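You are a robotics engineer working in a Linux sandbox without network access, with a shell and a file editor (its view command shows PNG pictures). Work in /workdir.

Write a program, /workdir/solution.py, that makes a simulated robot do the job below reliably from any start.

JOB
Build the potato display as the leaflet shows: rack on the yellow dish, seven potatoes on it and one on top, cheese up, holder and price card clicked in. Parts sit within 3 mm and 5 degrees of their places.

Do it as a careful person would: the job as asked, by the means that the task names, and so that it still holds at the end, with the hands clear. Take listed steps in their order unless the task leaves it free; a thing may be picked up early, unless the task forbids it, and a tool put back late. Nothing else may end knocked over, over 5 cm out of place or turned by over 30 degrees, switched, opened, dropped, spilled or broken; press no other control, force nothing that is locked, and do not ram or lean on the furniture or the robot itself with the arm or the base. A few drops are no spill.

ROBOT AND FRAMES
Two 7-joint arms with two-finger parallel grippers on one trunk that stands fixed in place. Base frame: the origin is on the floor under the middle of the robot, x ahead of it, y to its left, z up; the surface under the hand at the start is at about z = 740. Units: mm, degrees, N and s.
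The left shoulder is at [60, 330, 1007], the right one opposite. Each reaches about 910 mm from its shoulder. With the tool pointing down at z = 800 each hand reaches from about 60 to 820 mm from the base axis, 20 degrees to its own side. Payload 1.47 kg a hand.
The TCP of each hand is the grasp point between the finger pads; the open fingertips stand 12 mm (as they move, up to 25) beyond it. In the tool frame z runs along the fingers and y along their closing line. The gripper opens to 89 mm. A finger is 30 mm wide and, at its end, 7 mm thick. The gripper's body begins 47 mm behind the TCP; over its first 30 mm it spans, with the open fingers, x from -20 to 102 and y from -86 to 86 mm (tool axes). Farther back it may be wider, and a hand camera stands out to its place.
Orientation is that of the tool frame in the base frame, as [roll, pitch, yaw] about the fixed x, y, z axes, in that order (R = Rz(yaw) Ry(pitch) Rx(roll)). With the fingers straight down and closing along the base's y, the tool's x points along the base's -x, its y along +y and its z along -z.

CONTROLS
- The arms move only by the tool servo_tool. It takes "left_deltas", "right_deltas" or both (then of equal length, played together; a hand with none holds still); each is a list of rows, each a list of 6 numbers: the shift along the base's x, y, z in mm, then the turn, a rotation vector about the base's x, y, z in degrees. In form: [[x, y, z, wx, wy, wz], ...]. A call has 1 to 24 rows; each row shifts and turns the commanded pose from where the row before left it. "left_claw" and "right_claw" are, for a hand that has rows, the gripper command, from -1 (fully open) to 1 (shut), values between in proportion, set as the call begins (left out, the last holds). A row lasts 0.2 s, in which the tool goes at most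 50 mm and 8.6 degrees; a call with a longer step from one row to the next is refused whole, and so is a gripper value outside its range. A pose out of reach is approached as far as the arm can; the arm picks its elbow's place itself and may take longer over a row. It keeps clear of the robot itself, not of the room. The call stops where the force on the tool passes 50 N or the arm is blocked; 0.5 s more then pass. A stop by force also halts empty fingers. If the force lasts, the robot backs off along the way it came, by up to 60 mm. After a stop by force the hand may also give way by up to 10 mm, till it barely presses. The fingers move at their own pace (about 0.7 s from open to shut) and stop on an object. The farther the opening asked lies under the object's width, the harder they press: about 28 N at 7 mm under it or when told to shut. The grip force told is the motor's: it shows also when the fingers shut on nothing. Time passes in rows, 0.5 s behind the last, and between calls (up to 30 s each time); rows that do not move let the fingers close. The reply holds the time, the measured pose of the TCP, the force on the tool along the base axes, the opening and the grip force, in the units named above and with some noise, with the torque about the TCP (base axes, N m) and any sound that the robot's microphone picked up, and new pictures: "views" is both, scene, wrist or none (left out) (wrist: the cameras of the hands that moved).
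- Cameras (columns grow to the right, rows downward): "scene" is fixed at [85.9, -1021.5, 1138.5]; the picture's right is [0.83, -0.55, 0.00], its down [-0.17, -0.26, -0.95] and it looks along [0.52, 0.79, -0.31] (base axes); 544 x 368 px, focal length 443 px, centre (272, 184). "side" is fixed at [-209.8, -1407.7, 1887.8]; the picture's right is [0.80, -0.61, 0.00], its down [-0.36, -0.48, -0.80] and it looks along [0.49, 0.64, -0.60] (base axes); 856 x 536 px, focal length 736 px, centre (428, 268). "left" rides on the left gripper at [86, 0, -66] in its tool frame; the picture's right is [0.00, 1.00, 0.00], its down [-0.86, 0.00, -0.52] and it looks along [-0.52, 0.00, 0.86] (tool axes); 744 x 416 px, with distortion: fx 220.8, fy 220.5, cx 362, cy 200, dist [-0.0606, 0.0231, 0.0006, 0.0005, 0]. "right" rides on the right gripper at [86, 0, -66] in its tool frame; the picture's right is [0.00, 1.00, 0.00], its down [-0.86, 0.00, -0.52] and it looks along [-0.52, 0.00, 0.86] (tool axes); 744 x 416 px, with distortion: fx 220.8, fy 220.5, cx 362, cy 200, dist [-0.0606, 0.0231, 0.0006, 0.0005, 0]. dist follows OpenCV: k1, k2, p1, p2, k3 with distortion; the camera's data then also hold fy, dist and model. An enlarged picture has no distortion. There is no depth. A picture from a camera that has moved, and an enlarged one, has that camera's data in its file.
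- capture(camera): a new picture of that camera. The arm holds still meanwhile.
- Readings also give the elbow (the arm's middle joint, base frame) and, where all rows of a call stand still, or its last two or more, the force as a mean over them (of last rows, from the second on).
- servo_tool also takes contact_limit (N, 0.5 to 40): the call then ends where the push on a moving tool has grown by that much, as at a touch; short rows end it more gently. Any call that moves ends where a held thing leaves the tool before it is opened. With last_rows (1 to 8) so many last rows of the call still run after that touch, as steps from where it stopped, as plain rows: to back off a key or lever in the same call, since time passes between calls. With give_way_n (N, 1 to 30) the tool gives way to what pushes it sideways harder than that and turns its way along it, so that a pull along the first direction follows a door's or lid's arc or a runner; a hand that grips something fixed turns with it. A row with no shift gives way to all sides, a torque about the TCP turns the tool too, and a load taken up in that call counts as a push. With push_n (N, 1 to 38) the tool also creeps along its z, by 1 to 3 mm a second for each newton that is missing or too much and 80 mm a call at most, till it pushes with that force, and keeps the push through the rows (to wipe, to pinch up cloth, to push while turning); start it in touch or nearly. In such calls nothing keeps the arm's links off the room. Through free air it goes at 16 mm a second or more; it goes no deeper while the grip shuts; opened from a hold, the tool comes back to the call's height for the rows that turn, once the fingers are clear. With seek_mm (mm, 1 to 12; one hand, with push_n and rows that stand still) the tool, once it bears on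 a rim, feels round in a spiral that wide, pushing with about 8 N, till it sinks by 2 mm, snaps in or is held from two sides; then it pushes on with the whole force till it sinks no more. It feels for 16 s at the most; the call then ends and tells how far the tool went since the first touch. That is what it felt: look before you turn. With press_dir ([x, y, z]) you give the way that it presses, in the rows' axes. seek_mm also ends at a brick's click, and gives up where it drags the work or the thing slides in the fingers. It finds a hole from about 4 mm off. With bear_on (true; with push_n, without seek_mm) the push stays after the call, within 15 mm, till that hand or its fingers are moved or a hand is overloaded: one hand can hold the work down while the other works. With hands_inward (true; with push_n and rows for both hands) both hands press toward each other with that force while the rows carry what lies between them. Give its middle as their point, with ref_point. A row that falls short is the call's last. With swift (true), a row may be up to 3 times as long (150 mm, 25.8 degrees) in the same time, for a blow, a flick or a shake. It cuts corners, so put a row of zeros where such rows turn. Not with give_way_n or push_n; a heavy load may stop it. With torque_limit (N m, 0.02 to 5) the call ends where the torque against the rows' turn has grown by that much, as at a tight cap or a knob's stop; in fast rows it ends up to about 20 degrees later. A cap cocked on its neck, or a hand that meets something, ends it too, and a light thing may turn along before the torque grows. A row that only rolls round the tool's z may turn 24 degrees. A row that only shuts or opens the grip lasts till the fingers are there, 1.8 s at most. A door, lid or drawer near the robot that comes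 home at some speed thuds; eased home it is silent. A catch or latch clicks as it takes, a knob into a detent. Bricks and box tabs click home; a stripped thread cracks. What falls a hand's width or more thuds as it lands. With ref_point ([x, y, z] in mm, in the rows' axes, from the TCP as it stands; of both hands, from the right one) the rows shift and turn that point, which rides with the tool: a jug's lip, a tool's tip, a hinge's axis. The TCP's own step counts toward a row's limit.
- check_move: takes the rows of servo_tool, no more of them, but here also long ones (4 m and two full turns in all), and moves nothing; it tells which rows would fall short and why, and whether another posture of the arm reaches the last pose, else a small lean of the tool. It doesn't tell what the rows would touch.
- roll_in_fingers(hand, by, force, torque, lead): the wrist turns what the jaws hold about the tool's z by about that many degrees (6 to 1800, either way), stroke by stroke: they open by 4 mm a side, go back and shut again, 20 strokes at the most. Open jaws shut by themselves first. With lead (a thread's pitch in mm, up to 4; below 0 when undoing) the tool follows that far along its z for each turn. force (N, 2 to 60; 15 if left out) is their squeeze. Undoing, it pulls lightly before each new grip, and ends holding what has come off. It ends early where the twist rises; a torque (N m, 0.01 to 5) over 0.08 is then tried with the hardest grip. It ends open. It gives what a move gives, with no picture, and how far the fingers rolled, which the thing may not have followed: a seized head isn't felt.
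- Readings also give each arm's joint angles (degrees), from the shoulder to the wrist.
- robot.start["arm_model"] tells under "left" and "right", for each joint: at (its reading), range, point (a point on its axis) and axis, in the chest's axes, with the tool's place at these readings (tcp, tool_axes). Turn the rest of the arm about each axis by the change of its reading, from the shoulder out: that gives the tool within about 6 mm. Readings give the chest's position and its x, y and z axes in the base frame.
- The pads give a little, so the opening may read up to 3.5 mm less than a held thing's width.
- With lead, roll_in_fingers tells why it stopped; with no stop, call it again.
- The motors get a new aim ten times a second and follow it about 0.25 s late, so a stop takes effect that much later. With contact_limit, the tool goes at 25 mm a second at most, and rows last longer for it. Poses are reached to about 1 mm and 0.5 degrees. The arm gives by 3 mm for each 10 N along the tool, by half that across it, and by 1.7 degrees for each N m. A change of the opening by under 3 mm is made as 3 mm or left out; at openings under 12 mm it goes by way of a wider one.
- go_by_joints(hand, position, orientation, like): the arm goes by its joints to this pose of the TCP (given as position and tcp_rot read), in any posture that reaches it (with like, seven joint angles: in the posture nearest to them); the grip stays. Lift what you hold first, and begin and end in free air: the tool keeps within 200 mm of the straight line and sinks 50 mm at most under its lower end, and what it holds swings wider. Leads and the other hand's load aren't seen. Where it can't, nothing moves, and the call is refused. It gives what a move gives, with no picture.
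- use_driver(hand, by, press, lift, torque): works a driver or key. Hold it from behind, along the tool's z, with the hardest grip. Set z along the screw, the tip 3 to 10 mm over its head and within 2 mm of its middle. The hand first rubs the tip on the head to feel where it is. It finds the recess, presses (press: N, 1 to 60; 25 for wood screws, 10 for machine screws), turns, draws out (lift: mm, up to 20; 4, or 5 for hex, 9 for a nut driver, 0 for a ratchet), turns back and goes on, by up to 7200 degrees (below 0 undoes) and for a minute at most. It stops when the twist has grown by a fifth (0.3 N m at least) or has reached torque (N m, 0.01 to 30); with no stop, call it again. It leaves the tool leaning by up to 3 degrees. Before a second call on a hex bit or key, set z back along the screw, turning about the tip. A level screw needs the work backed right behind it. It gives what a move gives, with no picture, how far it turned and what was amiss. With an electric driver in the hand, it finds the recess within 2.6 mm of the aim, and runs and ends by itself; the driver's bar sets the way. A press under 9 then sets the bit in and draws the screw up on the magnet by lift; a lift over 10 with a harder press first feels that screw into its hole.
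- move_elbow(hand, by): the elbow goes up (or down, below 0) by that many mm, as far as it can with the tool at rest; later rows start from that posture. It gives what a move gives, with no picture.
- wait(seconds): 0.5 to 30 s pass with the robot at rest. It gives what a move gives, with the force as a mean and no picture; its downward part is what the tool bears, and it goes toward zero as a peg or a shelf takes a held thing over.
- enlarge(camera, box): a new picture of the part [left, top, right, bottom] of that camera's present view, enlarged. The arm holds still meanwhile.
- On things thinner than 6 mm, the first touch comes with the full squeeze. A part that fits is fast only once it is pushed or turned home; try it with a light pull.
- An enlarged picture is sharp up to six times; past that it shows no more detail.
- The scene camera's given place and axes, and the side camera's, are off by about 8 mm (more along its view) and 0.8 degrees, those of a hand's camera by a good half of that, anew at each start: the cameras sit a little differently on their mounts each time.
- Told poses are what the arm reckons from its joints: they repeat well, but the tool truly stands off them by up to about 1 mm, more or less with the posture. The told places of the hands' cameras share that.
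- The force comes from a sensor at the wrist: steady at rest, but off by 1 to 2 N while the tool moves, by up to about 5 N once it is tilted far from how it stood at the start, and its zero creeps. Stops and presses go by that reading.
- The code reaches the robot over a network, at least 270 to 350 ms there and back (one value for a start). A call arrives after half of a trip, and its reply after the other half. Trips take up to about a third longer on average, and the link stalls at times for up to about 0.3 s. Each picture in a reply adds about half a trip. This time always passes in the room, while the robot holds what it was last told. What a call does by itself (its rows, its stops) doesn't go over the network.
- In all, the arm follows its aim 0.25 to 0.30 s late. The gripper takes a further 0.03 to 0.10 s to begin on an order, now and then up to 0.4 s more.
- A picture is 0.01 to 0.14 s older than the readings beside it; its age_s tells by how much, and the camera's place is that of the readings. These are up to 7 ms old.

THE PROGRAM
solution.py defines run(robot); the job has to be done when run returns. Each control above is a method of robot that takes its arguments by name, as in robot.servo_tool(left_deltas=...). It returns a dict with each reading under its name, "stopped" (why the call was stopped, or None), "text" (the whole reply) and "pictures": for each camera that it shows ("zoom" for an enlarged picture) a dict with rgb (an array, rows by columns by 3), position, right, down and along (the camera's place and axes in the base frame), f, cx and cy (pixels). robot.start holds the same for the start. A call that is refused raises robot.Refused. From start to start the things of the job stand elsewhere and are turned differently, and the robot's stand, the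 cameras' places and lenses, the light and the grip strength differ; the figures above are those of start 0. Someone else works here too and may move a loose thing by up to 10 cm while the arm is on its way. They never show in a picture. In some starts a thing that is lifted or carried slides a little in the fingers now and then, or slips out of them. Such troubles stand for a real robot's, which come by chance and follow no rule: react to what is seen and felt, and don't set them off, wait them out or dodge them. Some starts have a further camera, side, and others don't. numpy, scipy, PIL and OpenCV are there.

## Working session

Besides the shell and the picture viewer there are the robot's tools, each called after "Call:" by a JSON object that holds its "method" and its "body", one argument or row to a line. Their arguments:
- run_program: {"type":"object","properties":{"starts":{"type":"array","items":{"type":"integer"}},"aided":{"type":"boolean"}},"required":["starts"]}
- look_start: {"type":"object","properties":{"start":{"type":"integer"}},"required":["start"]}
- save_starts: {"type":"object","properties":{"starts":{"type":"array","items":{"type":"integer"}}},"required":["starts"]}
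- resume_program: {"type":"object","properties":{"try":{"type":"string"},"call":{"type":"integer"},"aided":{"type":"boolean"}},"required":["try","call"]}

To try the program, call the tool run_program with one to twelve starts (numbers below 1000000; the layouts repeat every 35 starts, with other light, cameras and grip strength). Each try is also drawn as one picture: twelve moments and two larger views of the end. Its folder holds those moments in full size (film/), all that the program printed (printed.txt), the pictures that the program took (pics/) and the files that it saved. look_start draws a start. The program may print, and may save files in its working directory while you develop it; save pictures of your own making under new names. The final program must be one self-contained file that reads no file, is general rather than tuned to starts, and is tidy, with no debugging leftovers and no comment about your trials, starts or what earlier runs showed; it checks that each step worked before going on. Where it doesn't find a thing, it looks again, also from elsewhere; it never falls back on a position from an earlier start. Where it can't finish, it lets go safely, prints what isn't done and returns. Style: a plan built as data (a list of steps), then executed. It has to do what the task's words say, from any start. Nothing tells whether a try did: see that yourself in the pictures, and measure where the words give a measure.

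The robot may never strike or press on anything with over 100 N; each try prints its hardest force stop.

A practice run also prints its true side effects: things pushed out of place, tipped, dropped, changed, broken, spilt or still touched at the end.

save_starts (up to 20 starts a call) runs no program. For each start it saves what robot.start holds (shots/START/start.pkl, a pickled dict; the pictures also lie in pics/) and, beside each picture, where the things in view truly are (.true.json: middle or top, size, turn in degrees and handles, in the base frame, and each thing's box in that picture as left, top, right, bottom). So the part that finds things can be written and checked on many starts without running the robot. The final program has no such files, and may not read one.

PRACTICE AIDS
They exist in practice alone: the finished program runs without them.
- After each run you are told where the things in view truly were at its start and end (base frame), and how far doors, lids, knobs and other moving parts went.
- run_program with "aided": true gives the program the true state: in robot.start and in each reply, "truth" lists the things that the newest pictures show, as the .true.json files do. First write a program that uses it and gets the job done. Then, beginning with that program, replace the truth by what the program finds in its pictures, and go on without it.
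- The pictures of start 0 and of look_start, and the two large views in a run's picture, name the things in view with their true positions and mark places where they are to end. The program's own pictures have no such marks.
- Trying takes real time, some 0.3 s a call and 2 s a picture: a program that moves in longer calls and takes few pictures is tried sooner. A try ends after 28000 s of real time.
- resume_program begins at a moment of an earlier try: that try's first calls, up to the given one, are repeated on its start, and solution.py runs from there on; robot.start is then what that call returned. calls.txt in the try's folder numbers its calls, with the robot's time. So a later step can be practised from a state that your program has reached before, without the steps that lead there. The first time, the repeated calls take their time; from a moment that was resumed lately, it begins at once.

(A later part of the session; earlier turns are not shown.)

```bash
cd /workdir/dev; cat p0_head.py p3_edges.py p7_plan.py
```

```text
"""Builds the potato display: rack on the dish, seven potatoes and one on top, holder and price card clicked in.

Everything is measured with the hand cameras, by fitting the parts' shapes to enlarged pictures. The right hand builds;
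the left one hands over potatoes that lie too far off and watches the card go in. PLAN, at the end, lists the steps.
Poses are 4 x 4 matrices in the base frame; lengths are in millimetres, angles in degrees.
"""
import collections
import contextlib
import itertools

import cv2
import numpy as np
from numpy.linalg import inv, norm
from scipy.ndimage import gaussian_filter1d
from scipy.optimize import least_squares
from scipy.spatial import cKDTree
from scipy.spatial.transform import Rotation

# The herb specks on a potato's cheese, in the axes that the potato has on the leaflet.
SPECKS = np.array([
    (-29.10, -10.43, 1.13), (-26.98, 4.61, -0.56), (-26.58, 1.42, -0.73), (-25.06, 10.02, -0.39),
    (-23.79, -14.21, -0.33), (-22.75, 10.89, -1.10), (-19.91, 16.21, 0.17), (-19.79, -10.53, -1.53),
    (-17.23, 1.25, -0.74), (-15.44, -18.29, -0.93), (-14.97, 5.33, -0.46), (-12.78, 13.59, -1.05),
    (-11.20, -21.28, 0.15), (-11.20, 17.04, 0.01), (-10.70, 3.22, -0.03), (-6.97, 11.25, -0.71),
    (-6.20, 7.87, 0.52), (-5.82, -12.51, -0.35), (-5.22, 12.42, -0.90), (-4.94, -7.53, 0.06),
    (-4.85, 10.79, -0.65), (-2.39, 18.46, -0.55), (-0.99, 16.00, -1.09), (-0.22, 13.31, -0.98),
    (3.14, -12.67, 0.07), (5.49, 18.26, -0.58), (6.74, -20.35, 0.75), (8.40, -6.05, 0.48),
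    (10.96, 1.68, 0.94), (11.10, -1.01, 0.80), (11.66, -9.02, 0.01), (13.59, 11.51, -0.50),
    (15.22, -5.07, 0.64), (15.99, 2.47, 0.85), (18.25, 7.62, 0.10), (18.57, -6.66, 0.48),
    (20.98, -9.88, 1.74), (23.60, -6.00, 1.64), (27.82, 0.50, 1.50),
])

POTATO_GRIP, POTATO_HALF, POTATO_Z = (-0.7, -1.6, -5), (33.5, 26.5), 785

# Where the leaflet puts each potato's cheese, in the rack's axes (y toward the holder's socket).
PLACES = {
    'back right': (48, 70, 40.5), 'back left': (-48, 70, 40.5),
    'right': (77, 0, 40.5), 'middle': (0, 0, 40.5), 'left': (-77, 0, 40.5),
    'front right': (48, -70, 40.5), 'front left': (-48, -70, 40.5),
    'top': (0, 0, 80.5),
}

# The parts' shapes in their own axes (a box is its lowest and highest corner), and their heights on the table.
TABLE_MIDDLE, TABLE_HALF, TABLE_Z = (600, -200), (420, 660), 740
DISH_HALF, SQUARENESS, RIM_Z = 135, 3.2, 811
RACK_HALF, PITCH, RACK_Z = 117.5, 235 / 19, 760
SOCKET = np.array([0, 108, 24])
BLOCK, BLOCK_Z = ((-115, -22, -28), (115, 22, 0)), 768
BAR = (-48.5, -4.5, 115), (48.5, 4.5, 131)
BAR_FRONT = (-48.5, -4.5, 115), (48.5, -1, 131)
STEM = (-6, -1.5, 0), (6, 1.5, 115)
CARD = (-45, -1, 0), (45, 1, 70)

# The arms: shoulders, the wrist joint's offset beside and behind the TCP, and how far that joint goes from the shoulder.
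SHOULDERS = {'left': (60, 330, 1007), 'right': (60, -330, 1007)}
WRIST = (76, 247)
REACH, EASY_REACH = 630, 555
LEVEL_POSTURE = (-103, 21, 0, 126, 48, 115, 113)
OPEN, HOOK_REACH = 88.7, 112
CAMERA_CORNERS = [(102, -25, -47), (102, 25, -47)]

# Balls (x, y, z, radius) that cover the hand and what it has to keep clear of.
HAND_BALLS = [(0, 55, -55, 32), (0, -55, -55, 32), (0, 0, -70, 40), (86, 0, -66, 25), (-35, 0, -115, 32),
              (0, 0, -150, 42), (0, 0, -200, 42), (0, 0, -260, 45)]
RACK_BALLS = [(117, 0, 15, 22), (-117, 0, 15, 22), (0, 108, 15, 12)]
SIGN_BALLS = [(x, 108, z, 8) for x in (-45, 0, 45) for z in (120, 155, 185)]
BLOCK_BALLS = [(x, 0, -22, 25) for x in range(-100, 101, 25)] + [(x, 0, 33, 18) for x in (28, 58, 88)]

# Where the cameras look from: over the table (with the hand's tilt), for the tray, and from the tray's middle.
VIEWPOINTS = [((600, -380, 1220), 26), ((680, -400, 1200), 15), ((580, -540, 1160), 10), ((620, -200, 1200), 20)]
LOOKOUTS = [(540, 150, 1130), (600, 60, 1100), (480, 260, 1130)]
TRAY_VIEWS = [(-45, 0, 430), (-170, -90, 400), (-130, 90, 400)]

# Facing, tilt, distance and sidestep of the views of one potato that calibrate a camera.
CALIBRATION_VIEWS = [(-80, 0, 150, 0), (0, 20, 190, 90), (0, 20, 280, 0), (0, 20, 190, -90), (80, 0, 150, 0)]

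# Spots that are searched for room: for a potato (from the tray's middle), the holder, and a hand at the table's edge.
FREE_SPOTS = [*itertools.product((-88, -44, 0), (-75, -37, 0, 37)),
              *itertools.product((-215, -265), (-60, -20, -100, 20, -140, 60))]
OPEN_GROUND = list(itertools.product(range(400, 601, 40), (-590, -540, -640)))
FREE_EDGE, EDGE_VIEW = (230, -635), (300, -635, 1020)

AXES = ('x', 'y', 'z', 'roll', 'pitch', 'yaw')
FLAT, UPRIGHT = ('x', 'y', 'yaw'), ('x', 'z', 'pitch')
ATTEMPTS = 6


# ---------------------------------------------------------------- fitting outlines to pictures

def outline(segments, spacing):
    """Points along straight segments, each with the direction of its segment."""
    rows = []
    for start, end in np.array(segments, float):
        count = max(1, round(norm(end - start) / spacing))
        rows += [[*(start + (end - start) * (k + 0.5) / count), *(end - start) / norm(end - start)] for k in range(count)]
    return np.array(rows)


def loop(corners):
    return list(zip(corners, np.roll(corners, -1, 0)))


def wire_response(profiles):
    """High where a profile crosses something thin, be it lighter or darker than its ground."""
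    ground = np.median(profiles, 1, keepdims=True)
    return gaussian_filter1d(norm(profiles - ground, axis=-1), 2.5, axis=1)


def whiteness(rgb):
    return rgb[..., 2]


def lightness(rgb):
    return 100 * np.log(rgb[..., 2] + 20)


def woodiness(rgb):
    return 200 * (rgb[..., 0] - rgb[..., 2]) / (rgb[..., 0] + rgb[..., 2] + 30)


def greyness(rgb):
    return -woodiness(rgb)


def blackness(rgb):
    return -60 * np.log(np.maximum(rgb.max(-1), 42))


def likeness(view, plane, half):
    """A quality that is highest at the colour that a patch of a plane has."""
    colour = np.median(np.nan_to_num(view.plan(view.rgb, plane, half, 2)).reshape(-1, 3), 0)
    return lambda rgb: -60 * norm(np.log((rgb + 20) / (colour + 20)), axis=-1)


def trace(view, pose, model, response, reach):
    """Looks across each point of a model for its line; returns those that are found, with pixel and normal."""
    points, along = apply(pose, model[:, :3]), model[:, 3:6] @ pose[:3, :3].T
    across = np.cross(points - view.pose[:3, 3], along)
    across /= norm(across, axis=1, keepdims=True)
    step = max(0.25, reach / 16)
    offsets = np.arange(-16, 17) * step
    strip = points[:, None] + offsets[:, None] * across[:, None]
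    profiles = np.mean([view.sample(view.rgb, strip + slide * along[:, None]) for slide in (-2, -1, 0, 1, 2)], 0)
    inside = np.isfinite(profiles).all((1, 2))
    strength = response(np.nan_to_num(profiles))
    best = (strength * np.exp(-0.5 * (offsets / reach) ** 2))[:, 1:-1].argmax(1) + 1
    before, peak, after = (strength[np.arange(len(best)), best + k] for k in (-1, 0, 1))
    offset = offsets[best] + step * np.clip((before - after) / np.minimum(2 * (before + after - 2 * peak), -1e-6), -1, 1)
    found = inside & (peak > 5) & (np.abs(offset) < 1.1 * reach)
    pixels = view.project(points + offset[:, None] * across)
    tangent = view.project(points + offset[:, None] * across + along) - pixels
    normal = tangent[:, ::-1] * (1, -1) / (norm(tangent, axis=1, keepdims=True) + 1e-9)
    size = np.abs(((view.project(points + across) - view.project(points)) * normal).sum(1)) + 1e-9
    return model[found, :3], pixels[found], (normal / size[:, None])[found], inside.sum()


def fit_outline(looks, pose, reaches, free):
    """Fits a pose to looks (a view, a model and a response each); returns it with the share of the models that agrees."""
    free, share = [AXES.index(axis) for axis in free], 0
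    for reach in reaches:
        traces = [(view, *trace(view, pose, model, response, reach)) for view, model, response in looks]

        def moved(change):
            values = np.zeros(6)
            values[free] = change
            return pose @ twist(values)

        def misfit(change):
            trial = moved(change)
            return np.concatenate([((view.project(apply(trial, points)) - pixels) * normal).sum(1)
                                   for view, points, pixels, normal, _ in traces] + [change * 0.05])

        fit = least_squares(misfit, np.zeros(len(free)), loss='cauchy', f_scale=reach / 4, max_nfev=12)
        pose = moved(fit.x)
        share = (np.abs(fit.fun[:-len(free)]) < 0.7).sum() / max(20, sum(t[-1] for t in traces))
    return pose, share


def drop_of(quality):
    return lambda profiles: -4 * gaussian_filter1d(quality(profiles), 1.5, axis=1, order=1)


def see_outline(looks, guesses, free, gap=2, least=0.5):
    """The pose near one of the guesses at which each look's quality drops across its model's outline, or None."""
    score = 0
    for view, model, quality in looks:
        points = np.array([apply(guess, model[:, :3]) for guess in guesses])
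        across = np.cross(points - view.pose[:3, 3], np.array([model[:, 3:] @ guess[:3, :3].T for guess in guesses]))
        across *= gap / norm(across, axis=-1, keepdims=True)
        image = cv2.GaussianBlur(quality(view.rgb), (0, 0), max(0.6, 0.5 * gap * view.scale(points[0].mean(0))))
        score += np.nansum(np.clip(view.sample(image, points - across) - view.sample(image, points + across), -25, 25), 1)
    looks = [(view, model, drop_of(quality)) for view, model, quality in looks]
    start = guesses[score.argmax()]
    pose, share = fit_outline(looks, start, (2 * gap, max(gap, 2), 2, 2), free)
    return pose if share > least and apart(pose, start) < 6 * gap else None


def nearby(pose, **ranges):
    """Poses round one, in steps along or about its own axes; each range is a span and a step."""
    steps = [np.arange(-span, span + 1e-6, step) for span, step in (ranges.get(axis, (0, 1)) for axis in AXES)]
    return [pose @ twist(values) for values in itertools.product(*steps)]


def peaks(score, count, gap):
    """The highest cells of a map, no two closer than the gap."""
    score, found = np.nan_to_num(score, nan=-np.inf), []
    rows, columns = np.indices(score.shape)
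    for _ in range(count):
        row, column = np.unravel_index(score.argmax(), score.shape)
        found.append((score[row, column], row, column))
        score[np.hypot(rows - row, columns - column) < gap] = -np.inf
    return found


def stand_out(image, inner, outer):
    """How far an image's mean under one stencil exceeds its mean under another, for each place."""
    known = np.isfinite(image).astype(np.float32)
    means = []
    for stencil in (inner, outer):
        stencil = stencil.astype(np.float32) / stencil.sum()
        total, cover = (cv2.filter2D(layer, -1, stencil, borderType=cv2.BORDER_CONSTANT)
                        for layer in (np.nan_to_num(image), known))
        means.append(np.where(cover > 0.5, total / np.maximum(cover, 0.5), np.nan))
    return means[0] - means[1]


def stencil_axes(radius, step, yaw=0):
    x, y = np.mgrid[-(radius // step):radius // step + 1, -(radius // step):radius // step + 1] * step
    cos, sin = np.cos(np.radians(yaw)), np.sin(np.radians(yaw))
    return x * cos + y * sin, y * cos - x * sin


def table_map(view, image, height, step):
    """An image redrawn on a level plane over the work table."""
    return view.plan(image, level(*TABLE_MIDDLE, height), TABLE_HALF, step)


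def table_point(row, column, step):
    return np.array(TABLE_MIDDLE) - TABLE_HALF + step * np.array([row, column])


# ---------------------------------------------------------------- the plan

Step = collections.namedtuple('Step', 'name check action details tidying', defaults=((), False))

LOWER_PLACES = [name for name in PLACES if name != 'top']
PLAN = [
    Step('potatoes found', Job.tray_known, Job.look_for_tray),
    *(Step(f'{name} camera calibrated', Job.camera_known, Job.calibrate, (name,)) for name in ('left', 'right')),
    Step('dish within reach', Job.dish_in_reach, Job.draw_dish),
    Step('rack on the dish', Job.rack_sits, Job.set_rack),
    Step('block within reach', Job.block_in_reach, Job.draw_block),
    *(Step(f'{name} potato on the rack', Job.potato_sits, Job.set_potato, (name,)) for name in LOWER_PLACES),
    *(Step(f'{name} potato still in place', Job.potato_sits, Job.set_potato, (name,)) for name in LOWER_PLACES[:-1]),
    Step('potato on top', Job.potato_sits, Job.set_potato, ('top',)),
    Step('block still within reach', Job.block_in_reach, Job.draw_block),
    Step('holder clicked in', Job.holder_sits, Job.set_holder),
    Step('price card clicked in', Job.card_sits, Job.set_card),
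    Step('block back in its place', Job.block_back, Job.return_block, tidying=True),
    Step('dish back in its place', Job.dish_back, Job.return_dish, tidying=True),
    Step('hands clear', Job.hands_clear, Job.clear_hands, tidying=True),
]


def carry_out(job, step, troubles):
    """Acts and checks until a step has worked or its attempts are spent."""
    for attempt in range(ATTEMPTS + 1):
        job.attempt = max(0, attempt - 1)
        try:
            if step.check(job, *step.details):
                return True
            if attempt < ATTEMPTS:
                step.action(job, *step.details)
        except troubles as trouble:
            print(f'{step.name}: {trouble}')
            with contextlib.suppress(*troubles):
                job.recover()
    with contextlib.suppress(*troubles):
        job.recover(for_good=True)
    return False


def run(robot):
    job, troubles, undone = Job(robot), (Trouble, robot.Refused, ValueError, cv2.error), []
    for step in PLAN:
        if (undone and not step.tidying) or not carry_out(job, step, troubles):
            undone.append(step.name)
    print('Not done: ' + '; '.join(undone) if undone else 'The potato display is built.')
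```

```bash
cd /workdir/dev; cat p4_sign.py p2_potato.py p3_calib.py
```

```text
# ---------------------------------------------------------------- seeing the block, the holder and the card

HOLDER_STAND, CARD_STAND = level(-57.5, 0, -22), level(57.5, 0, -22)
HOLDER_LYING = frame(turn('x', -88.5)) @ level(0, 0, -123)
CARD_LYING = frame(turn('x', -90)) @ level(0, 0, -35, 180)
CARD_FACE = frame(turn('x', 90), (0, 0, 32))
CARD_CORNERS = np.array([(-45, 35, 0), (45, 35, 0), (45, -35, 0), (-45, -35, 0)], float)


def silhouette(box, eye, spacing=4):
    """The outline of a box (lowest and highest corner) as seen from a point; the box lies on the same side all round."""
    box, edges = np.array(box, float), []
    for axis, side in itertools.product(range(3), (0, 1)):
        if (eye[axis] - box[side, axis]) * (2 * side - 1) > 0:
            corners = [np.roll((side, u, v), axis) for u, v in ((0, 0), (1, 0), (1, 1), (0, 1))][::2 * side - 1]
            edges += loop(np.array([box[corner, range(3)] for corner in corners]))
    pairs = [(tuple(a), tuple(b)) for a, b in edges]
    return outline([(a, b) for a, b in pairs if (b, a) not in pairs], spacing)


def hidden(points, box, eye):
    """Which points lie behind a box as seen from a point."""
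    with np.errstate(divide='ignore'):
        cuts = (np.array(box, float)[:, None] - eye) / (points[:, :3] - eye)
    enter, leave = cuts.min(0).max(1), cuts.max(0).min(1)
    return (enter < leave) & (enter < 1)


def eye_in(view, pose):
    return apply(inv(pose), view.pose[:3, 3])


def block_model(view, pose):
    return silhouette(BLOCK, eye_in(view, pose), 6)


def bar_model(view, pose, lowest=0):
    edges = silhouette(BAR, eye_in(view, pose), 2)
    return edges[edges[:, 2] >= lowest]


def tip_model(view, pose):
    edges = silhouette(STEM, eye_in(view, pose), 1)
    return edges[edges[:, 2] < 4]


def holder_model(view, pose, lowest, box=BAR):
    """The bar's outline, and that of the stem above a height, which runs the other way as the stem is the lighter."""
    eye = eye_in(view, pose)
    bar, stem = silhouette(box, eye), silhouette(STEM, eye, 3)
    stem = stem[(stem[:, 2] >= lowest) & (stem[:, 2] < STEM[1][2] - 2) & ~hidden(stem, BAR, eye)]
    return np.r_[bar * (1, 1, 1, -1, -1, -1), stem]


def card_model(view, pose, lowest):
    edges = silhouette(CARD, eye_in(view, pose), 3)
    return edges[edges[:, 2] >= lowest]


def see_card_at_bar(view, holder, guesses, heights):
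    """The pose of a card in the plane of the holder's bar, going by its edges between two heights; or None."""
    likely = guesses[len(guesses) // 2]
    corners = view.project(apply(holder, list(itertools.product(*zip(*BAR)))))
    cv2.fillConvexPoly(view.rgb, cv2.convexHull(corners.astype(np.int32)), (np.nan,) * 3)
    edges = card_model(view, likely, heights[0])
    look = view, edges[edges[:, 2] < heights[1]], likeness(view, likely @ CARD_FACE, (32, 12))
    return see_outline([look], guesses, UPRIGHT)


def spot_block(view):
    """Rough poses of wooden oblongs of the block's size, likeliest first."""
    wood, yaws, scores = table_map(view, np.clip(woodiness(view.rgb), 0, 70), BLOCK_Z - 7, 4), range(-174, 1, 6), []
    for yaw in yaws:
        x, y = np.abs(stencil_axes(160, 4, yaw)) - np.reshape(BLOCK[1][:2], (2, 1, 1))
        inner, outer = (x < -5) & (y < -4), (x < 35) & (y < 34) & ((x > 9) | (y > 14))
        scores.append(np.nan_to_num(stand_out(wood, inner, outer), nan=-1))
    return [level(*table_point(row, column, 4), BLOCK_Z, yaws[np.argmax(scores, 0)[row, column]])
            for value, row, column in peaks(np.max(scores, 0), 8, 30) if value > 12]


def beyond_block(block, points):
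    """Level distance of points from the block."""
    return norm(np.maximum(np.abs(apply(inv(block), points)[..., :2]) - BLOCK[1][:2], 0), axis=-1)


def see_block(view, guess):
    guesses = nearby(guess, x=(28, 4), y=(28, 4), yaw=(12, 3))
    return see_outline([(view, block_model(view, guess), woodiness)], guesses, FLAT, gap=3, least=0.4)


def see_standing_holder(view, block):
    guess = block @ HOLDER_STAND
    guesses = nearby(guess, x=(6, 1.5), y=(6, 1.5), yaw=(8, 4))
    return see_outline([(view, holder_model(view, guess, 26), lightness)], guesses, FLAT)


def see_set_holder(view, seat):
    """The holder near its seat, going by the black top of its bar; or None."""
    looks, light = [(view, bar_model(view, seat, BAR[1][2]), blackness)], view.rgb.max(-1)
    holder = see_outline(looks, nearby(seat, x=(4, 2), y=(8, 2), z=(12, 3)), FLAT + ('z',))
    top = view.plan(light, (seat if holder is None else holder) @ level(0, 0, BAR[1][2]), (40, 2), 1)
    return holder if np.median(top) < 0.6 * np.median(light) else None


def see_standing_card(view, block):
    """The card as it stands in its slot, square or askew; or None."""
    guess = block @ CARD_STAND
    looks = [(view, card_model(view, guess, 26), lightness)]
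    card = see_outline(looks, nearby(guess, x=(6, 1.5), y=(6, 1.5), yaw=(8, 4)), FLAT, least=0.7)
    if card is None:
        guesses = nearby(guess @ level(0, 0, 50), x=(36, 3), z=(15, 3), pitch=(30, 6))
        card = see_outline(looks, [pose @ level(0, 0, -35) for pose in guesses], ('y',) + UPRIGHT, least=0.7)
    wood, face = (np.median(view.plan(woodiness(view.rgb), plane, (30, 12), 2)) for plane in (
        block @ HOLDER_STAND @ level(0, 0, 22), (guess if card is None else card) @ frame(turn('x', 90), (0, 0, 50))))
    return card if face < wood / 2 else None


# ---------------------------------------------------------------- seeing a fallen holder or card

def spot_holder(view):
    """Rough poses of black oblongs of the size of the holder's bar."""
    light = table_map(view, view.rgb.max(-1), TABLE_Z + 5, 2).T
    dark = (light < 0.5 * np.nanmedian(light)).astype(np.uint8)
    contours = cv2.findContours(dark, cv2.RETR_LIST, cv2.CHAIN_APPROX_SIMPLE)[0]
    return [level(*table_point(*middle, 2), TABLE_Z + 5, angle + 90 * np.argmax(size))
            for middle, size, angle in map(cv2.minAreaRect, contours) if 38 < max(size) < 60 and 3 < min(size) < 16]


def see_lying_holder(view, guess, block):
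    """The pose of the bar of a fallen holder: z leaves its upper face, and y runs from the tip to the bar."""
    eye, stances = view.pose[:3, 3], [(0, 0)]
    if beyond_block(block, guess[:3, 3]) < 130:
        stances += [(0, -16), (0, -32), (0, -46), (0, -58), (14, 6), (28, 0), (28, 16), (45, 25)]
    for (rise, slope), yaw in itertools.product(stances, (0, 180)):
        start = shifted(guess, *(eye - guess[:3, 3]) * rise / (eye[2] - guess[2, 3])) @ twist((0, 0, 0, 0, 0, yaw))
        lying = twist((0, 0, 0, slope, 0, 0)) @ HOLDER_LYING
        edges = holder_model(view, start @ lying, 40)
        looks = [(view, edges[edges[:, 2] < 113], lightness), (view, bar_model(view, start @ lying), blackness)]
        guesses = [pose @ lying for pose in nearby(start, x=(12, 3), y=(12, 3), yaw=(12, 3))]
        holder = see_outline(looks, guesses, AXES, least=0.82)
        if holder is not None:
            return holder @ inv(HOLDER_LYING)
    return None


def card_poses(view, hull):
    """Ways that a card may lie to show as a convex outline, each after its misfit: flat, or as its corners tell."""
    middle, size, angle = cv2.minAreaRect(view.on_plane(view.rays(hull), level(0, 0, TABLE_Z + 2)).astype(np.float32))
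    yield norm(np.sort(size) - (70, 90)) / 6, level(*middle, TABLE_Z + 2, angle + 90 * np.argmax(size))
    corners = cv2.approxPolyDP(hull, 0.04 * cv2.arcLength(hull, True), True)
    for points in (CARD_CORNERS, np.roll(CARD_CORNERS, 1, 0)) if len(corners) == 4 else ():
        plain = (view.rays(corners) @ view.pose[:3, :3])[:, :2].copy()
        _, turns, shifts, errors = cv2.solvePnPGeneric(points, plain, np.eye(3), None, flags=cv2.SOLVEPNP_IPPE)
        for spin, shift, error in zip(turns, shifts, errors.ravel()):
            pose = view.pose @ frame(cv2.Rodrigues(spin)[0], shift.ravel())
            yield error * norm(shift) + 20 * abs(apply(pose, points)[:, 2].min() - TABLE_Z) / norm(shift), pose


def may_lie(card, block):
    """Whether a card can rest so: about flat, or leaning on the block."""
    return tilt_of(card) < (55 if beyond_block(block, card[:3, 3]) < 55 else 15)


def spot_cards(view, block):
    """Rough poses of light things of the card's size that rest on the table or the block, best fit first."""
    light, fits = cv2.GaussianBlur(lightness(view.rgb), (0, 0), 1), []
    for rise in (12, 24, 36, 48):
        mask = cv2.morphologyEx((light > np.median(light) + rise).astype(np.uint8), cv2.MORPH_CLOSE, np.ones((5, 5)))
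        hulls = map(cv2.convexHull, cv2.findContours(mask, cv2.RETR_LIST, cv2.CHAIN_APPROX_SIMPLE)[0])
        fits += [fit for hull in hulls if cv2.contourArea(hull) > 200 for fit in card_poses(view, hull)]
    return [pose for misfit, pose in sorted(fits, key=lambda fit: fit[0]) if misfit < 4 and may_lie(pose, block)]


def see_lying_card(view, guess, block):
    """The pose of the middle of a fallen card: z leaves its upper face, and y runs toward its title."""
    for start in [pose @ CARD_LYING for pose in spot_cards(view, block) if apart(pose, guess) < 90][:6]:
        look = view, card_model(view, start, 0), lightness
        card = see_outline([look], nearby(start, x=(4, 4), z=(4, 4)), AXES, least=0.7)
        if card is not None and may_lie(card @ inv(CARD_LYING), block):
            ends = [card @ inv(CARD_LYING) @ level(0, 0, 0, yaw) for yaw in (0, 180)]
            return min(ends, key=lambda end: view.plan(lightness(view.rgb), end @ level(0, 26, 0), (25, 3), 0.5).mean())
    return None


def see_table_edge(view):
    """A pose on the table's front edge where a level hand has room beside the robot's stand; x points inward."""
    edges = outline([((0, 50, 0), (0, -50, 0))], 3)
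    guesses = nearby(level(*FREE_EDGE, TABLE_Z), x=(100, 2))
    return see_outline([(view, edges, lightness)], guesses, ('x', 'yaw'), gap=3, least=0.7)


# ---------------------------------------------------------------- seeing potatoes

def find_specks(view, scale):
    """Pixel positions of the dark green specks on cheese."""
    image = cv2.GaussianBlur(view.rgb, (0, 0), max(0.6, 0.16 * scale)) + 4
    size = max(int(4.5 * scale) | 1, 5)
    disc = cv2.getStructuringElement(cv2.MORPH_ELLIPSE, (size, size))
    red, green = (cv2.morphologyEx(image[..., k], cv2.MORPH_CLOSE, disc) for k in (0, 1))
    blue = cv2.blur(image[..., 2], (size, size))
    dark = 1 - image[..., 0] / red
    mask = (dark > 0.24) & (image[..., 1] / image[..., 0] > 0.9 * green / red) & (blue < 0.72 * red) & (red > 45)
    count, labels, stats, _ = cv2.connectedComponentsWithStats(mask.astype(np.uint8))
    label, weight = labels[mask], dark[mask] - 0.15
    total = np.bincount(label, weight, count) + 1e-9
    centres = np.c_[np.bincount(label, weight * columns, count), np.bincount(label, weight * rows, count)]
    area = stats[:, cv2.CC_STAT_AREA] / scale ** 2
    return (centres / total[:, None])[(area > 0.25) & (area < 20) & (total > 1e-6)]


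def vote_shift(view, rays, guess, radius):
    """The shift in the guess's plane that puts most of the pattern on specks, and its votes."""
    bins = 2 * int(radius) + 1
    cells = np.rint(view.on_plane(rays, guess)[:, None] - SPECKS[:, :2]).reshape(-1, 2) + bins // 2
    cells = cells[((cells >= 0) & (cells < bins)).all(1)].astype(int)
    votes = np.bincount(cells @ (bins, 1), minlength=bins ** 2).reshape(bins, bins).astype(np.float32)
    votes = cv2.GaussianBlur(votes, (0, 0), 0.8, borderType=cv2.BORDER_CONSTANT)
    x, y = np.unravel_index(votes.argmax(), votes.shape)
    return votes.max(), shifted(guess, *guess[:3, :2] @ (x - bins // 2, y - bins // 2))


def match_specks(view, pixels, pose, scale):
    """Refines a potato's pose; returns it with the pattern's points and the pixels matched to them."""
    tree = cKDTree(pixels)
    for gate in (2.5, 1.8, 1.2, 0.8, 0.5, 0.4):
        distance, nearest = tree.query(view.project(apply(pose, SPECKS)))
        points, seen = SPECKS[distance < gate * scale], pixels[nearest[distance < gate * scale]]
        if len(points) < 8:
            break

        def misfit(change):
            error = (view.project(apply(pose @ twist(change), points)) - seen).ravel() / scale
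            return np.r_[error, change * 0.02]

        pose = pose @ twist(least_squares(misfit, np.zeros(6), loss='cauchy', f_scale=gate / 3, max_nfev=8).x)
    return pose, points, seen


def see_potato(view, guesses, radius):
    """The pose of the potato near one of the guesses (or None), and the matches that it rests on.

    The guesses come in batches, the likeliest first; a batch is only tried while no good match is found."""
    best, scale = (None, [], None), None
    for batch in guesses:
        if scale is None:
            scale = view.scale(batch[0][:3, 3])
            pixels = find_specks(view, scale)
        if len(pixels) < 14:
            break
        rays = view.rays(pixels)
        for _, start in sorted((vote_shift(view, rays, guess, radius) for guess in batch), key=lambda v: -v[0])[:10]:
            best = max(best, match_specks(view, pixels, start, scale), key=lambda match: len(match[1]))
            if len(best[1]) >= 26:
                return best
    return best if len(best[1]) >= 17 else (None, None, None)


def any_way_round(pose):
    return [pose @ level(0, 0, 0, yaw) for yaw in range(0, 360, 4)]


def tipped(blob, tilt, headings):
    """Guesses for a potato that has tipped by that much, its cheese looking one of those ways."""
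    middle = blob[:3, 3] - (0, 0, 20)
    return [guess for heading in headings
            for guess in any_way_round(frame(turn('z', heading) @ turn('y', tilt), middle) @ level(0, 0, 20))]


def any_way_up(pose):
    """Batches of guesses for a potato whose cheese shows from above."""
    yield any_way_round(pose)
    for tilt in (41, 22, 60):
        yield tipped(pose, tilt, range(0, 360, 20))


def leaning(pose):
    """Guesses for a potato that may have turned a little in the fingers."""
    return nearby(pose, roll=(8, 8), pitch=(18, 6), yaw=(10, 5))


def spot_potatoes(view, height):
    """Rough poses of yellow or brown things as thick as a potato whose tops lie at that height."""
    cast = np.median(view.rgb / (view.rgb.mean(-1, keepdims=True) + 1), (0, 1))
    red, green, blue = np.moveaxis(view.rgb / cast, -1, 0)
    tint = (np.min([red, 1.6 * green, 1.5 * red - 0.5 * green], 0) - blue) / (red + 110)
    mask = cv2.GaussianBlur(np.nan_to_num(table_map(view, tint, height - 12, 2)), (0, 0), 1.5) > 0.13
    mask = cv2.morphologyEx(mask.astype(np.uint8), cv2.MORPH_CLOSE, (np.hypot(*stencil_axes(8, 2)) < 9).astype(np.uint8))
    depth = cv2.GaussianBlur(2 * cv2.distanceTransform(mask, cv2.DIST_L2, 5), (0, 0), 2)
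    return [level(*table_point(row, column, 2), height) for value, row, column in peaks(depth, 60, 23) if value > 11]


def see_face_down(view, blob):
    """A potato that shows only its skin, as four poses that each lean a little another way; or none."""
    angle = np.radians(np.arange(0, 360, 6))
    rim = outline(loop(np.c_[np.c_[np.cos(angle), np.sin(angle)] * POTATO_HALF, 0 * angle]), 50)
    guesses = nearby(shifted(blob, z=-28), x=(12, 3), y=(12, 3), yaw=(90, 10))
    pose = see_outline([(view, rim, woodiness)], guesses, FLAT, gap=3, least=0.12)
    return [] if pose is None else [pose @ level(0, 0, 7, yaw) @ frame(turn('y', 175)) for yaw in (90, 270, 0, 180)]


def find_tray(blobs):
    """The middle of the three rows of potatoes among yellow things, or None."""
    if len(blobs) < 6:
        return None
    middles = np.array([blob[:3, 3] - (x, y, 0) for blob in blobs for x in (-97, 0, 97) for y in (-84, 0, 84)])
    votes = norm(middles[:, None] - middles, axis=-1) < 22
    best = votes[votes.sum(1).argmax()]
    return level(*middles[best].mean(0)) if best.sum() >= 6 else None


def solve_mount(sightings, potato):
    """The camera's offset on its mount and the potato's pose that agree with all sightings, and the misfit left."""
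    def misfit(change):
        mount, pose = twist(change[:6]), potato @ twist(change[6:])
        errors = [(view.project(apply(pose, points), view.told @ mount) - seen) / view.scale(potato[:3, 3])
                  for view, points, seen in sightings]
        return np.r_[np.concatenate(errors).ravel(), change[:3] * 0.05, change[3:6] * 0.5]

    fit = least_squares(misfit, np.zeros(12))
    return twist(fit.x[:6]), potato @ twist(fit.x[6:]), np.sqrt(np.mean(fit.fun ** 2))
```

```bash
cd /workdir/dev; cat p5_hand.py p5_moves.py
```

```text
# ---------------------------------------------------------------- the hands

class Trouble(Exception):
    """Something did not go as it should."""


def need(value, complaint):
    """Passes a result on, unless it is missing or false."""
    if value is None or value is False or value is np.False_:
        raise Trouble(complaint)
    return value


def tool(point, facing, tilt=0):
    """A tool pose: its camera's side faces that way, and its fingers lean that way from straight down."""
    return frame(turn('z', facing) @ turn('y', -tilt) @ np.diag([1.0, -1.0, -1.0]), point)


def facing_of(pose):
    return np.degrees(np.arctan2(pose[1, 0] + pose[0, 1], pose[0, 0] - pose[1, 1]))


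class Hand:
    """One arm with its gripper, its camera and what it holds."""

    def __init__(self, robot, name):
        self.robot, self.name, self.reply = robot, name, robot.start
        self.aim = self.pose
        model = robot.start['arm_model'][name]
        self.shoulder_sense = np.sign(model['axis'][0][2])
        self.wrist_sense = np.sign(np.dot(model['axis'][6], model['tool_axes'][2]))
        self.shoulder = np.array(SHOULDERS[name], float)
        self.lens = View(robot.start['pictures'][name])
        self.camera = inv(self.pose) @ self.lens.told
        self.mount = np.eye(4)
        self.load = self.source = self.load_width = None
        self.heard_snap = False

    def read(self, key):
        return self.reply[self.name + '_' + key]

    @property
    def pose(self):
        return frame(Rotation.from_euler('xyz', self.read('tcp_rot'), degrees=True).as_matrix(), self.read('position'))

    @property
    def holds(self):
        return self.load is not None and 0.85 * self.load_width - 0.6 < self.read('width') < self.load_width + 12

    @property
    def twist(self):
        """How far the upper arm is turned about its length, or the forearm beyond what a leaning hand needs."""
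        angles = np.abs(self.read('joint angles'))
        return max(angles[2], angles[4] - 30)

    def bearing(self, pose):
        x, y = pose[:2, 3] - self.shoulder[:2]
        return np.degrees(np.arctan2(y, x))

    def wrist_turn(self, pose):
        return abs(wrap(self.bearing(pose) - facing_of(pose)))

    def stretch(self, pose):
        """How far the wrist joint is from the shoulder at a tool pose."""
        offset = apply(inv(pose), self.shoulder) + (0, 0, WRIST[1])
        return np.hypot(offset[2], norm(offset[:2]) - WRIST[0])

    def clearance(self, pose, balls):
        """How far the hand and its wrist stay from some balls (rows of x, y, z and radius) at a tool pose."""
        toward = apply(inv(pose), self.shoulder)[:2]
        body = np.array(HAND_BALLS + [(*(WRIST[0] * toward / norm(toward)), -WRIST[1], 65)])
        return (norm(apply(pose, body[:, :3])[:, None] - balls[:, :3], axis=-1) - body[:, 3:] - balls[:, 3]).min()

    def easiest(self, poses, ease=EASY_REACH):
        """The first pose that is reached with ease, else the one that stretches the arm least."""
        return min(poses, key=lambda pose: max(ease, self.stretch(pose)))

    def send(self, rows, width=None, **options):
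        if width is not None:
            options[self.name + '_claw'] = float(np.clip(1 - 2 * width / OPEN, -1, 1))
        self.reply = self.robot.servo_tool(**{self.name + '_deltas': np.array(rows, float).tolist()}, **options)
        self.heard_snap = self.heard_snap or 'snap' in self.reply['text']
        if self.reply['stopped']:
            self.aim = self.pose
        return not self.reply['stopped']

    def path(self, goal, step, spin, pivot):
        """Poses from the present aim to the goal: the pivot goes straight, the wrist the way that its range allows."""
        swing = wrap(facing_of(goal) - facing_of(self.aim))
        wrist = self.wrist_sense * self.read('joint angles')[6] + wrap(self.bearing(goal) - self.bearing(self.aim))
        if abs(wrist - swing) > 165 and abs(swing) > 20:
            swing = min(swing, swing - np.sign(swing) * 360, key=lambda s: abs(wrist - s))
        axes = self.aim[:3, :3]
        lean = Rotation.from_matrix(turn('z', -swing) @ goal[:3, :3] @ axes.T).as_rotvec(degrees=True)
        start, end = apply(self.aim, pivot), apply(goal, pivot)
        count = int(np.ceil(max(1, norm(end - start) / step, (abs(swing) + norm(lean)) / spin)))
        return [frame(turn('z', swing * part) @ Rotation.from_rotvec(lean * part, degrees=True).as_matrix() @ axes,
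                      start + (end - start) * part) @ frame(origin=-np.array(pivot, float))
                for part in np.linspace(0, 1, count + 1)[1:]]

    def follow(self, poses, **options):
        """Goes through poses, a row for each; False where the arm was stopped."""
        rows = [[*(b[:3, 3] - a[:3, 3]), *Rotation.from_matrix(b[:3, :3] @ a[:3, :3].T).as_rotvec(degrees=True)]
                for a, b in zip([self.aim] + poses, poses)]
        if not all(self.send(rows[k:k + 24], **options) for k in range(0, len(rows), 24)):
            return False
        self.aim = poses[-1]
        return True

    def push(self, goal, step, force, **options):
        """Goes slowly toward a pose; False where it met that much resistance first."""
        need('leant on' not in self.reply['text'], f'the {self.name} arm touches something')
        return self.follow(self.path(goal, step, 2, (0, 0, 0)), contact_limit=force, **options)

    def go(self, goal, step=40, spin=8, pivot=(0, 0, 0), **options):
        """Goes straight to a pose in free air."""
        for _ in range(3):
            need(self.follow(self.path(goal, step, spin, pivot), **options), f'the {self.name} hand was stopped')
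            for _ in range(2):
                if norm(self.pose[:3, 3] - goal[:3, 3]) < 5 and angle_between(self.pose, goal) < 3:
                    return
                need(norm(self.read('contact_force')) < 15, f'the {self.name} hand has met something')
                self.pause()
            self.aim = self.pose
        raise Trouble(f'the {self.name} hand cannot get to where it should')

    def under(self, pose, height):
        """A pose raised to a height, or as far toward it as the arm reaches."""
        raised = [shifted(pose, z=rise) for rise in np.arange(height - pose[2, 3], 0, -10)]
        return self.easiest(raised + [pose], REACH)

    def rise(self, height, **options):
        if self.aim[2, 3] < height - 2:
            self.go(self.under(self.aim, height), **options)

    def drawn_in(self, pose, way):
        """A pose brought that much nearer to the shoulder."""
        return shifted(pose, *turn('z', self.bearing(pose)) @ (-way, 0, 0))

    def in_reach(self, pose):
        """A pose drawn in toward the shoulder as far as the arm's reach asks."""
        return self.easiest([self.drawn_in(pose, way) for way in range(0, 150, 5)], REACH)

    def aloft(self, pose, height):
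        """A pose that is at least at a height, drawn in as far as the arm's reach asks there."""
        return self.in_reach(shifted(pose, z=max(0, height - pose[2, 3])))

    def travel(self, goal, height, **options):
        """Goes up to a height, across, and down to the goal; nearer the shoulder where that way is out of reach."""
        self.rise(height, step=25)
        if self.aim[2, 3] < height - 20:
            self.go(self.aloft(self.aim, height), step=25)
        over = self.under(goal, height)
        stops = [self.aloft(goal, height), over] if over[2, 3] < height - 20 else [over]
        excess = max(map(self.stretch, self.path(stops[0], 40, 8, (0, 0, 0)))) - REACH - 12
        if excess > 0:
            stops = [self.drawn_in(pose, excess + 5) for pose in (self.aim, stops[0])] + stops
        for pose in stops:
            self.go(pose, **options)
        if self.aim[2, 3] > goal[2, 3]:
            self.go(goal, step=25)

    def withdraw(self, height):
        """Draws back along the fingers and up to a height, coming in toward the shoulder where reach asks for it."""
        back = self.aim @ level(0, 0, -30 if self.aim[2, 3] < height else 0)
        for pose in (self.in_reach(back), self.aloft(back, height)):
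            self.go(pose, step=15)

    def settle(self, goal):
        """Goes to a pose close by and takes out what the arm is off."""
        for _ in range(3):
            self.go(goal, step=10, spin=2)
            self.pause()
            if norm(self.pose[:3, 3] - goal[:3, 3]) < 0.4 and angle_between(self.pose, goal) < 0.25:
                break
            self.aim = self.pose

    def swing(self, goal, like=None):
        """Goes to a pose by the joints; unless a posture is given, the elbow ends over the line from shoulder to hand."""
        bearing = self.bearing(goal)
        wrist = self.wrist_sense * wrap(bearing - facing_of(goal))
        like = like or (self.shoulder_sense * bearing, -20, 0, 125, 0, 70, wrist)
        angles = Rotation.from_matrix(goal[:3, :3]).as_euler('xyz', degrees=True)
        self.reply = self.robot.go_by_joints(hand=self.name, position=goal[:3, 3].tolist(), orientation=angles.tolist(),
                                             like=[float(angle) for angle in like])
        self.aim = self.pose

    def pause(self):
        self.send([[0] * 6])

    def take(self, thing, least, most, name):
        """Shuts the fingers on a thing whose width lies between two bounds."""
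        self.send([[0] * 6] * 2, width=max(0, least - 8))
        need(least < self.read('width') < most, f'the fingers did not close on the {name}')
        self.load, self.source, self.load_width = inv(self.pose) @ thing, thing, self.read('width')
        self.load[1, 3] = (inv(self.aim) @ thing)[1, 3]

    def let_go(self, width):
        self.send([[0] * 6] * 2, width=width)
        self.load = None

    def is_fast(self):
        """Eases off what is held and pulls lightly on it; True where it does not come along."""
        self.follow([shifted(self.aim, z=max(0, self.pose[2, 3] - self.aim[2, 3]))])
        start = self.aim
        if self.push(shifted(start, z=12), 1, 3) or not self.holds:
            return False
        self.follow([start])
        return True

    def carrying_to(self, pose):
        """The tool pose that puts what is held at a pose."""
        return pose @ inv(self.load)

    def slid(self, shift, pitch):
        """Poses that what is held may have slid to between the pads; each range is a span and a step."""
        return [pose @ self.load for pose in nearby(self.pose, x=shift, z=shift, pitch=pitch)]

    def seen_holding(self, pose, name):
        self.load = inv(self.pose) @ need(pose, f'the {name} is not seen in the fingers')

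    def eye_at(self, point, facing, tilt):
        """The tool pose that puts the camera at a point."""
        pose = tool((0, 0, 0), facing, tilt)
        return shifted(pose, *(np.array(point) - (pose @ self.camera)[:3, 3]))

    def eye_on(self, point, distance, facing, tilt):
        """The tool pose from which the camera looks at a point."""
        along = (tool((0, 0, 0), facing, tilt) @ self.camera)[:3, 2]
        return self.eye_at(np.array(point) - distance * along, facing, tilt)

    def eye_over(self, point, height):
        """A tool pose from which the camera sees a point from that far above, clear of the fingers."""
        poses = [self.eye_at(point + (height * np.tan(np.radians(17 - tilt)), 0, height), 0, tilt)
                 for tilt in (0, 10, 20, 30)]
        return self.in_reach(self.easiest(poses))

    def picture(self):
        self.pause()
        return View(self.robot.capture(camera=self.name)['pictures'][self.name], self.mount)

    def close_up(self, point, half):
        """An enlarged picture of what lies within that many millimetres of a point."""
        self.pause()
        camera = self.pose @ self.camera @ self.mount
        corners = np.array(point) + half * np.r_[np.eye(3)[:2], -np.eye(3)[:2]] @ camera[:3, :3].T
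        pixels = self.lens.project(corners, camera)
        size = np.array(self.lens.rgb.shape[1::-1])
        low = np.clip(pixels.min(0), 0, size - 60)
        high = np.clip(pixels.max(0), low + 60, size)
        box = [int(value) for value in (*low, *high)]
        return View(self.robot.enlarge(camera=self.name, box=box)['pictures']['zoom'], self.mount)


# ---------------------------------------------------------------- grips and ways of sliding things

RACK_SEAT, HOLDER_SEAT, CARD_SEAT = level(0, 0, 4), level(0, 107.5, 0), level(0, 0, 119)
BLOCK_ENDS = [(x, y, 0) for x in (-115, 115) for y in (-22, 22)]
ROUND_BLOCK = [(x, y, TABLE_Z - BLOCK_Z) for x in (-180, 180) for y in (-87, 87)]
BLOCK_AND_HAND = outline(loop([(-115, 22, 0), (115, 22, 0), (115, -22, 0),
                               (86, -80, 0), (-86, -80, 0), (-115, -22, 0)]), 25)
BLOCK_GYRATION = 68
Grip = collections.namedtuple('Grip', 'hand spin tilt width')
PARKING = {'left': tool((400, 400, 1080), 0, 10), 'right': tool((440, -420, 1080), 0, 10)}


def tab_grip(rack, tab, side):
    return rack @ tool((tab * RACK_HALF, 0, 30), side * 90)


def stands(potato):
    return tilt_of(potato) < 30


def stance(potato):
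    """A level pose at a potato's grip point; x runs along the potato or, if it has fallen, the way its cheese looks."""
    heading = yaw_of(potato) if stands(potato) else np.degrees(np.arctan2(potato[1, 2], potato[0, 2]))
    return level(*apply(potato, POTATO_GRIP), heading)


def potato_grips(potato, left, right):
    """Ways to take a potato, the best first: hand, turn from the potato's stance, tilt and opening."""
    if stands(potato):
        ways = [(hand, spins, tilt, width) for spins, width in (((0, 180), 65), ((90, 270), 82), ((45, 135, 225, 315), 80))
                for hand, tilt in ((right, 0), (left, 0), (left, 20), (right, 20), (left, 35))]
    else:
        holds = [(0, -10), (0, 10), (180, 0), (180, 25)] if tilt_of(potato) < 120 else [(0, -20)]
        ways = [(hand, (spin,), tilt, 86) for spin, tilt in holds for hand in (right, left)]
    for hand, spins, tilt, width in ways:
        for spin in sorted(spins, key=lambda spin: hand.wrist_turn(stance(potato) @ tool((0, 0, 0), spin))):
            yield Grip(hand, spin, tilt, width)


def clear_of(potatoes, points):
    """Whether all points lie a little outside the outlines of those potatoes that reach up to them."""
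    return all(norm(apply(inv(stance(potato)), points)[:, :2] / POTATO_HALF, axis=1).min() > 1.12
               for potato in potatoes if potato[2, 3] > points[:, 2].min() - 20)


def stem_grip(holder, tilt):
    return upright(holder) @ tool((0, -8, 86), 90, tilt)


def card_grip(card, tilt):
    return card @ tool((0, 0, 73), 180, tilt)


def card_seat(rack):
    return rack @ HOLDER_SEAT @ CARD_SEAT


def arc(start, end, stride):
    """Level poses after the start up to the end, every step like the one before, as a pushed thing goes."""
    gap = inv(start) @ end
    count = int(np.ceil(max(1, norm(gap[:2, 3]) / stride, abs(yaw_of(gap)) / 4)))
    spin = yaw_of(gap) / count
    shift = np.linalg.solve(sum(turn('z', spin * k) for k in range(count)), (*gap[:2, 3], 0))
    return [start @ np.linalg.matrix_power(level(*shift, spin), k + 1) for k in range(count)]


def plan_draw(block, in_reach, room_at):
    """Where to draw the block to, on a short arc along which there is much room."""
    plans = []
    for slip, spin in itertools.product(np.linspace(-0.3, 0.3, 7), np.linspace(-3.5, 3.5, 15)):
        pose, room = block, 45
        for count in range(45):
            if in_reach(pose):
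                plans.append((10 * count + 200 * abs(slip) + abs(spin) * count - 8 * room, pose))
                break
            pose = pose @ level(10 * slip, -10, 0, spin)
            room = min(room, room_at(pose))
            if room < 0:
                break
    return min(plans, key=lambda plan: plan[0])[1] if plans else None


def plan_shove(hand, thing, home, fingertips, tilts):
    """Tool poses that push a thing away from the robot to its home, leaning no more than the arm's reach asks."""
    poses = [thing @ level(0, -14, 0), thing] + arc(thing, home, 6)
    first, last = (min(tilts, key=lambda tilt: max(REACH - 15, hand.stretch(pose @ tool(fingertips, 90, tilt))))
                   for pose in (poses[0], home))
    leans = np.linspace(first, max(first, last), len(poses))
    return [pose @ tool(fingertips, 90, tilt) for pose, tilt in zip(poses, leans)]


def shove_on_block(hand, block, home):
    return plan_shove(hand, block, home, (0, -40, -6), (10, 20, 30, 40, 50))


def drag_spots(block, home):
    """Spots along the block's top; first those that, dragged to their homes, leave the block turned most nearly right."""
    def turn_left(spot):
        way = apply(inv(block) @ home, spot)[1]
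        return abs(yaw_of(inv(block) @ home) - np.degrees(spot[0] * way / (spot[0] ** 2 + BLOCK_GYRATION ** 2)))

    return sorted([(x, 0, 0) for x in range(-100, 101, 5)], key=turn_left)


def ring(centre, radius):
    return [centre + radius * turn('z', angle)[:, 0] for angle in range(0, 360, 30)]


def plan_route(start, goal, corners, room_at):
    """The first stop on a short way to a goal that keeps out of tight places, by way of some corners if need be."""
    def toll(a, b):
        return norm(b - a) * np.mean(1 + (np.minimum(room_at(line(a, b, 25)), 0) / 8) ** 2)

    routes = [[start, *first, *stops, goal] for first in [()] + [(point,) for point in ring(start, 80)]
              for count in range(3) for stops in itertools.permutations(corners, count)]
    route = min(routes, key=lambda route: sum(map(toll, route, route[1:])) + 10 * len(route))
    return next((stop for stop in route[1:] if norm(stop - start) > 25), goal)


def fingertips_on(point, facing, tilt):
    """The tool pose at which nearly shut fingers touch a level face at a point."""
    return tool(point, facing, tilt) @ level(15 * np.sign(tilt), 0, -25)


def neck_grip(lying):
    """The grip on a lying holder's stem, just under the bar, from which it can be set in."""
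    return upright(lying, TABLE_Z) @ fingertips_on((0, -18, 0), 90, -30)


def lying_grips(lying):
    """Grips on a lying holder's bar or stem that serve to carry it elsewhere, the more upright first."""
    holds = [((x, 0, 0), facing) for x in (-30, 30) for facing in (0, 180)]
    holds += [((0, y, 0), facing) for y in (-30, -55) for facing in (90, -90)]
    return [fingertips_on((*apply(lying, point)[:2], TABLE_Z), yaw_of(lying) + facing, tilt)
            for tilt in (0, 20, 35, 50) for point, facing in holds]
```

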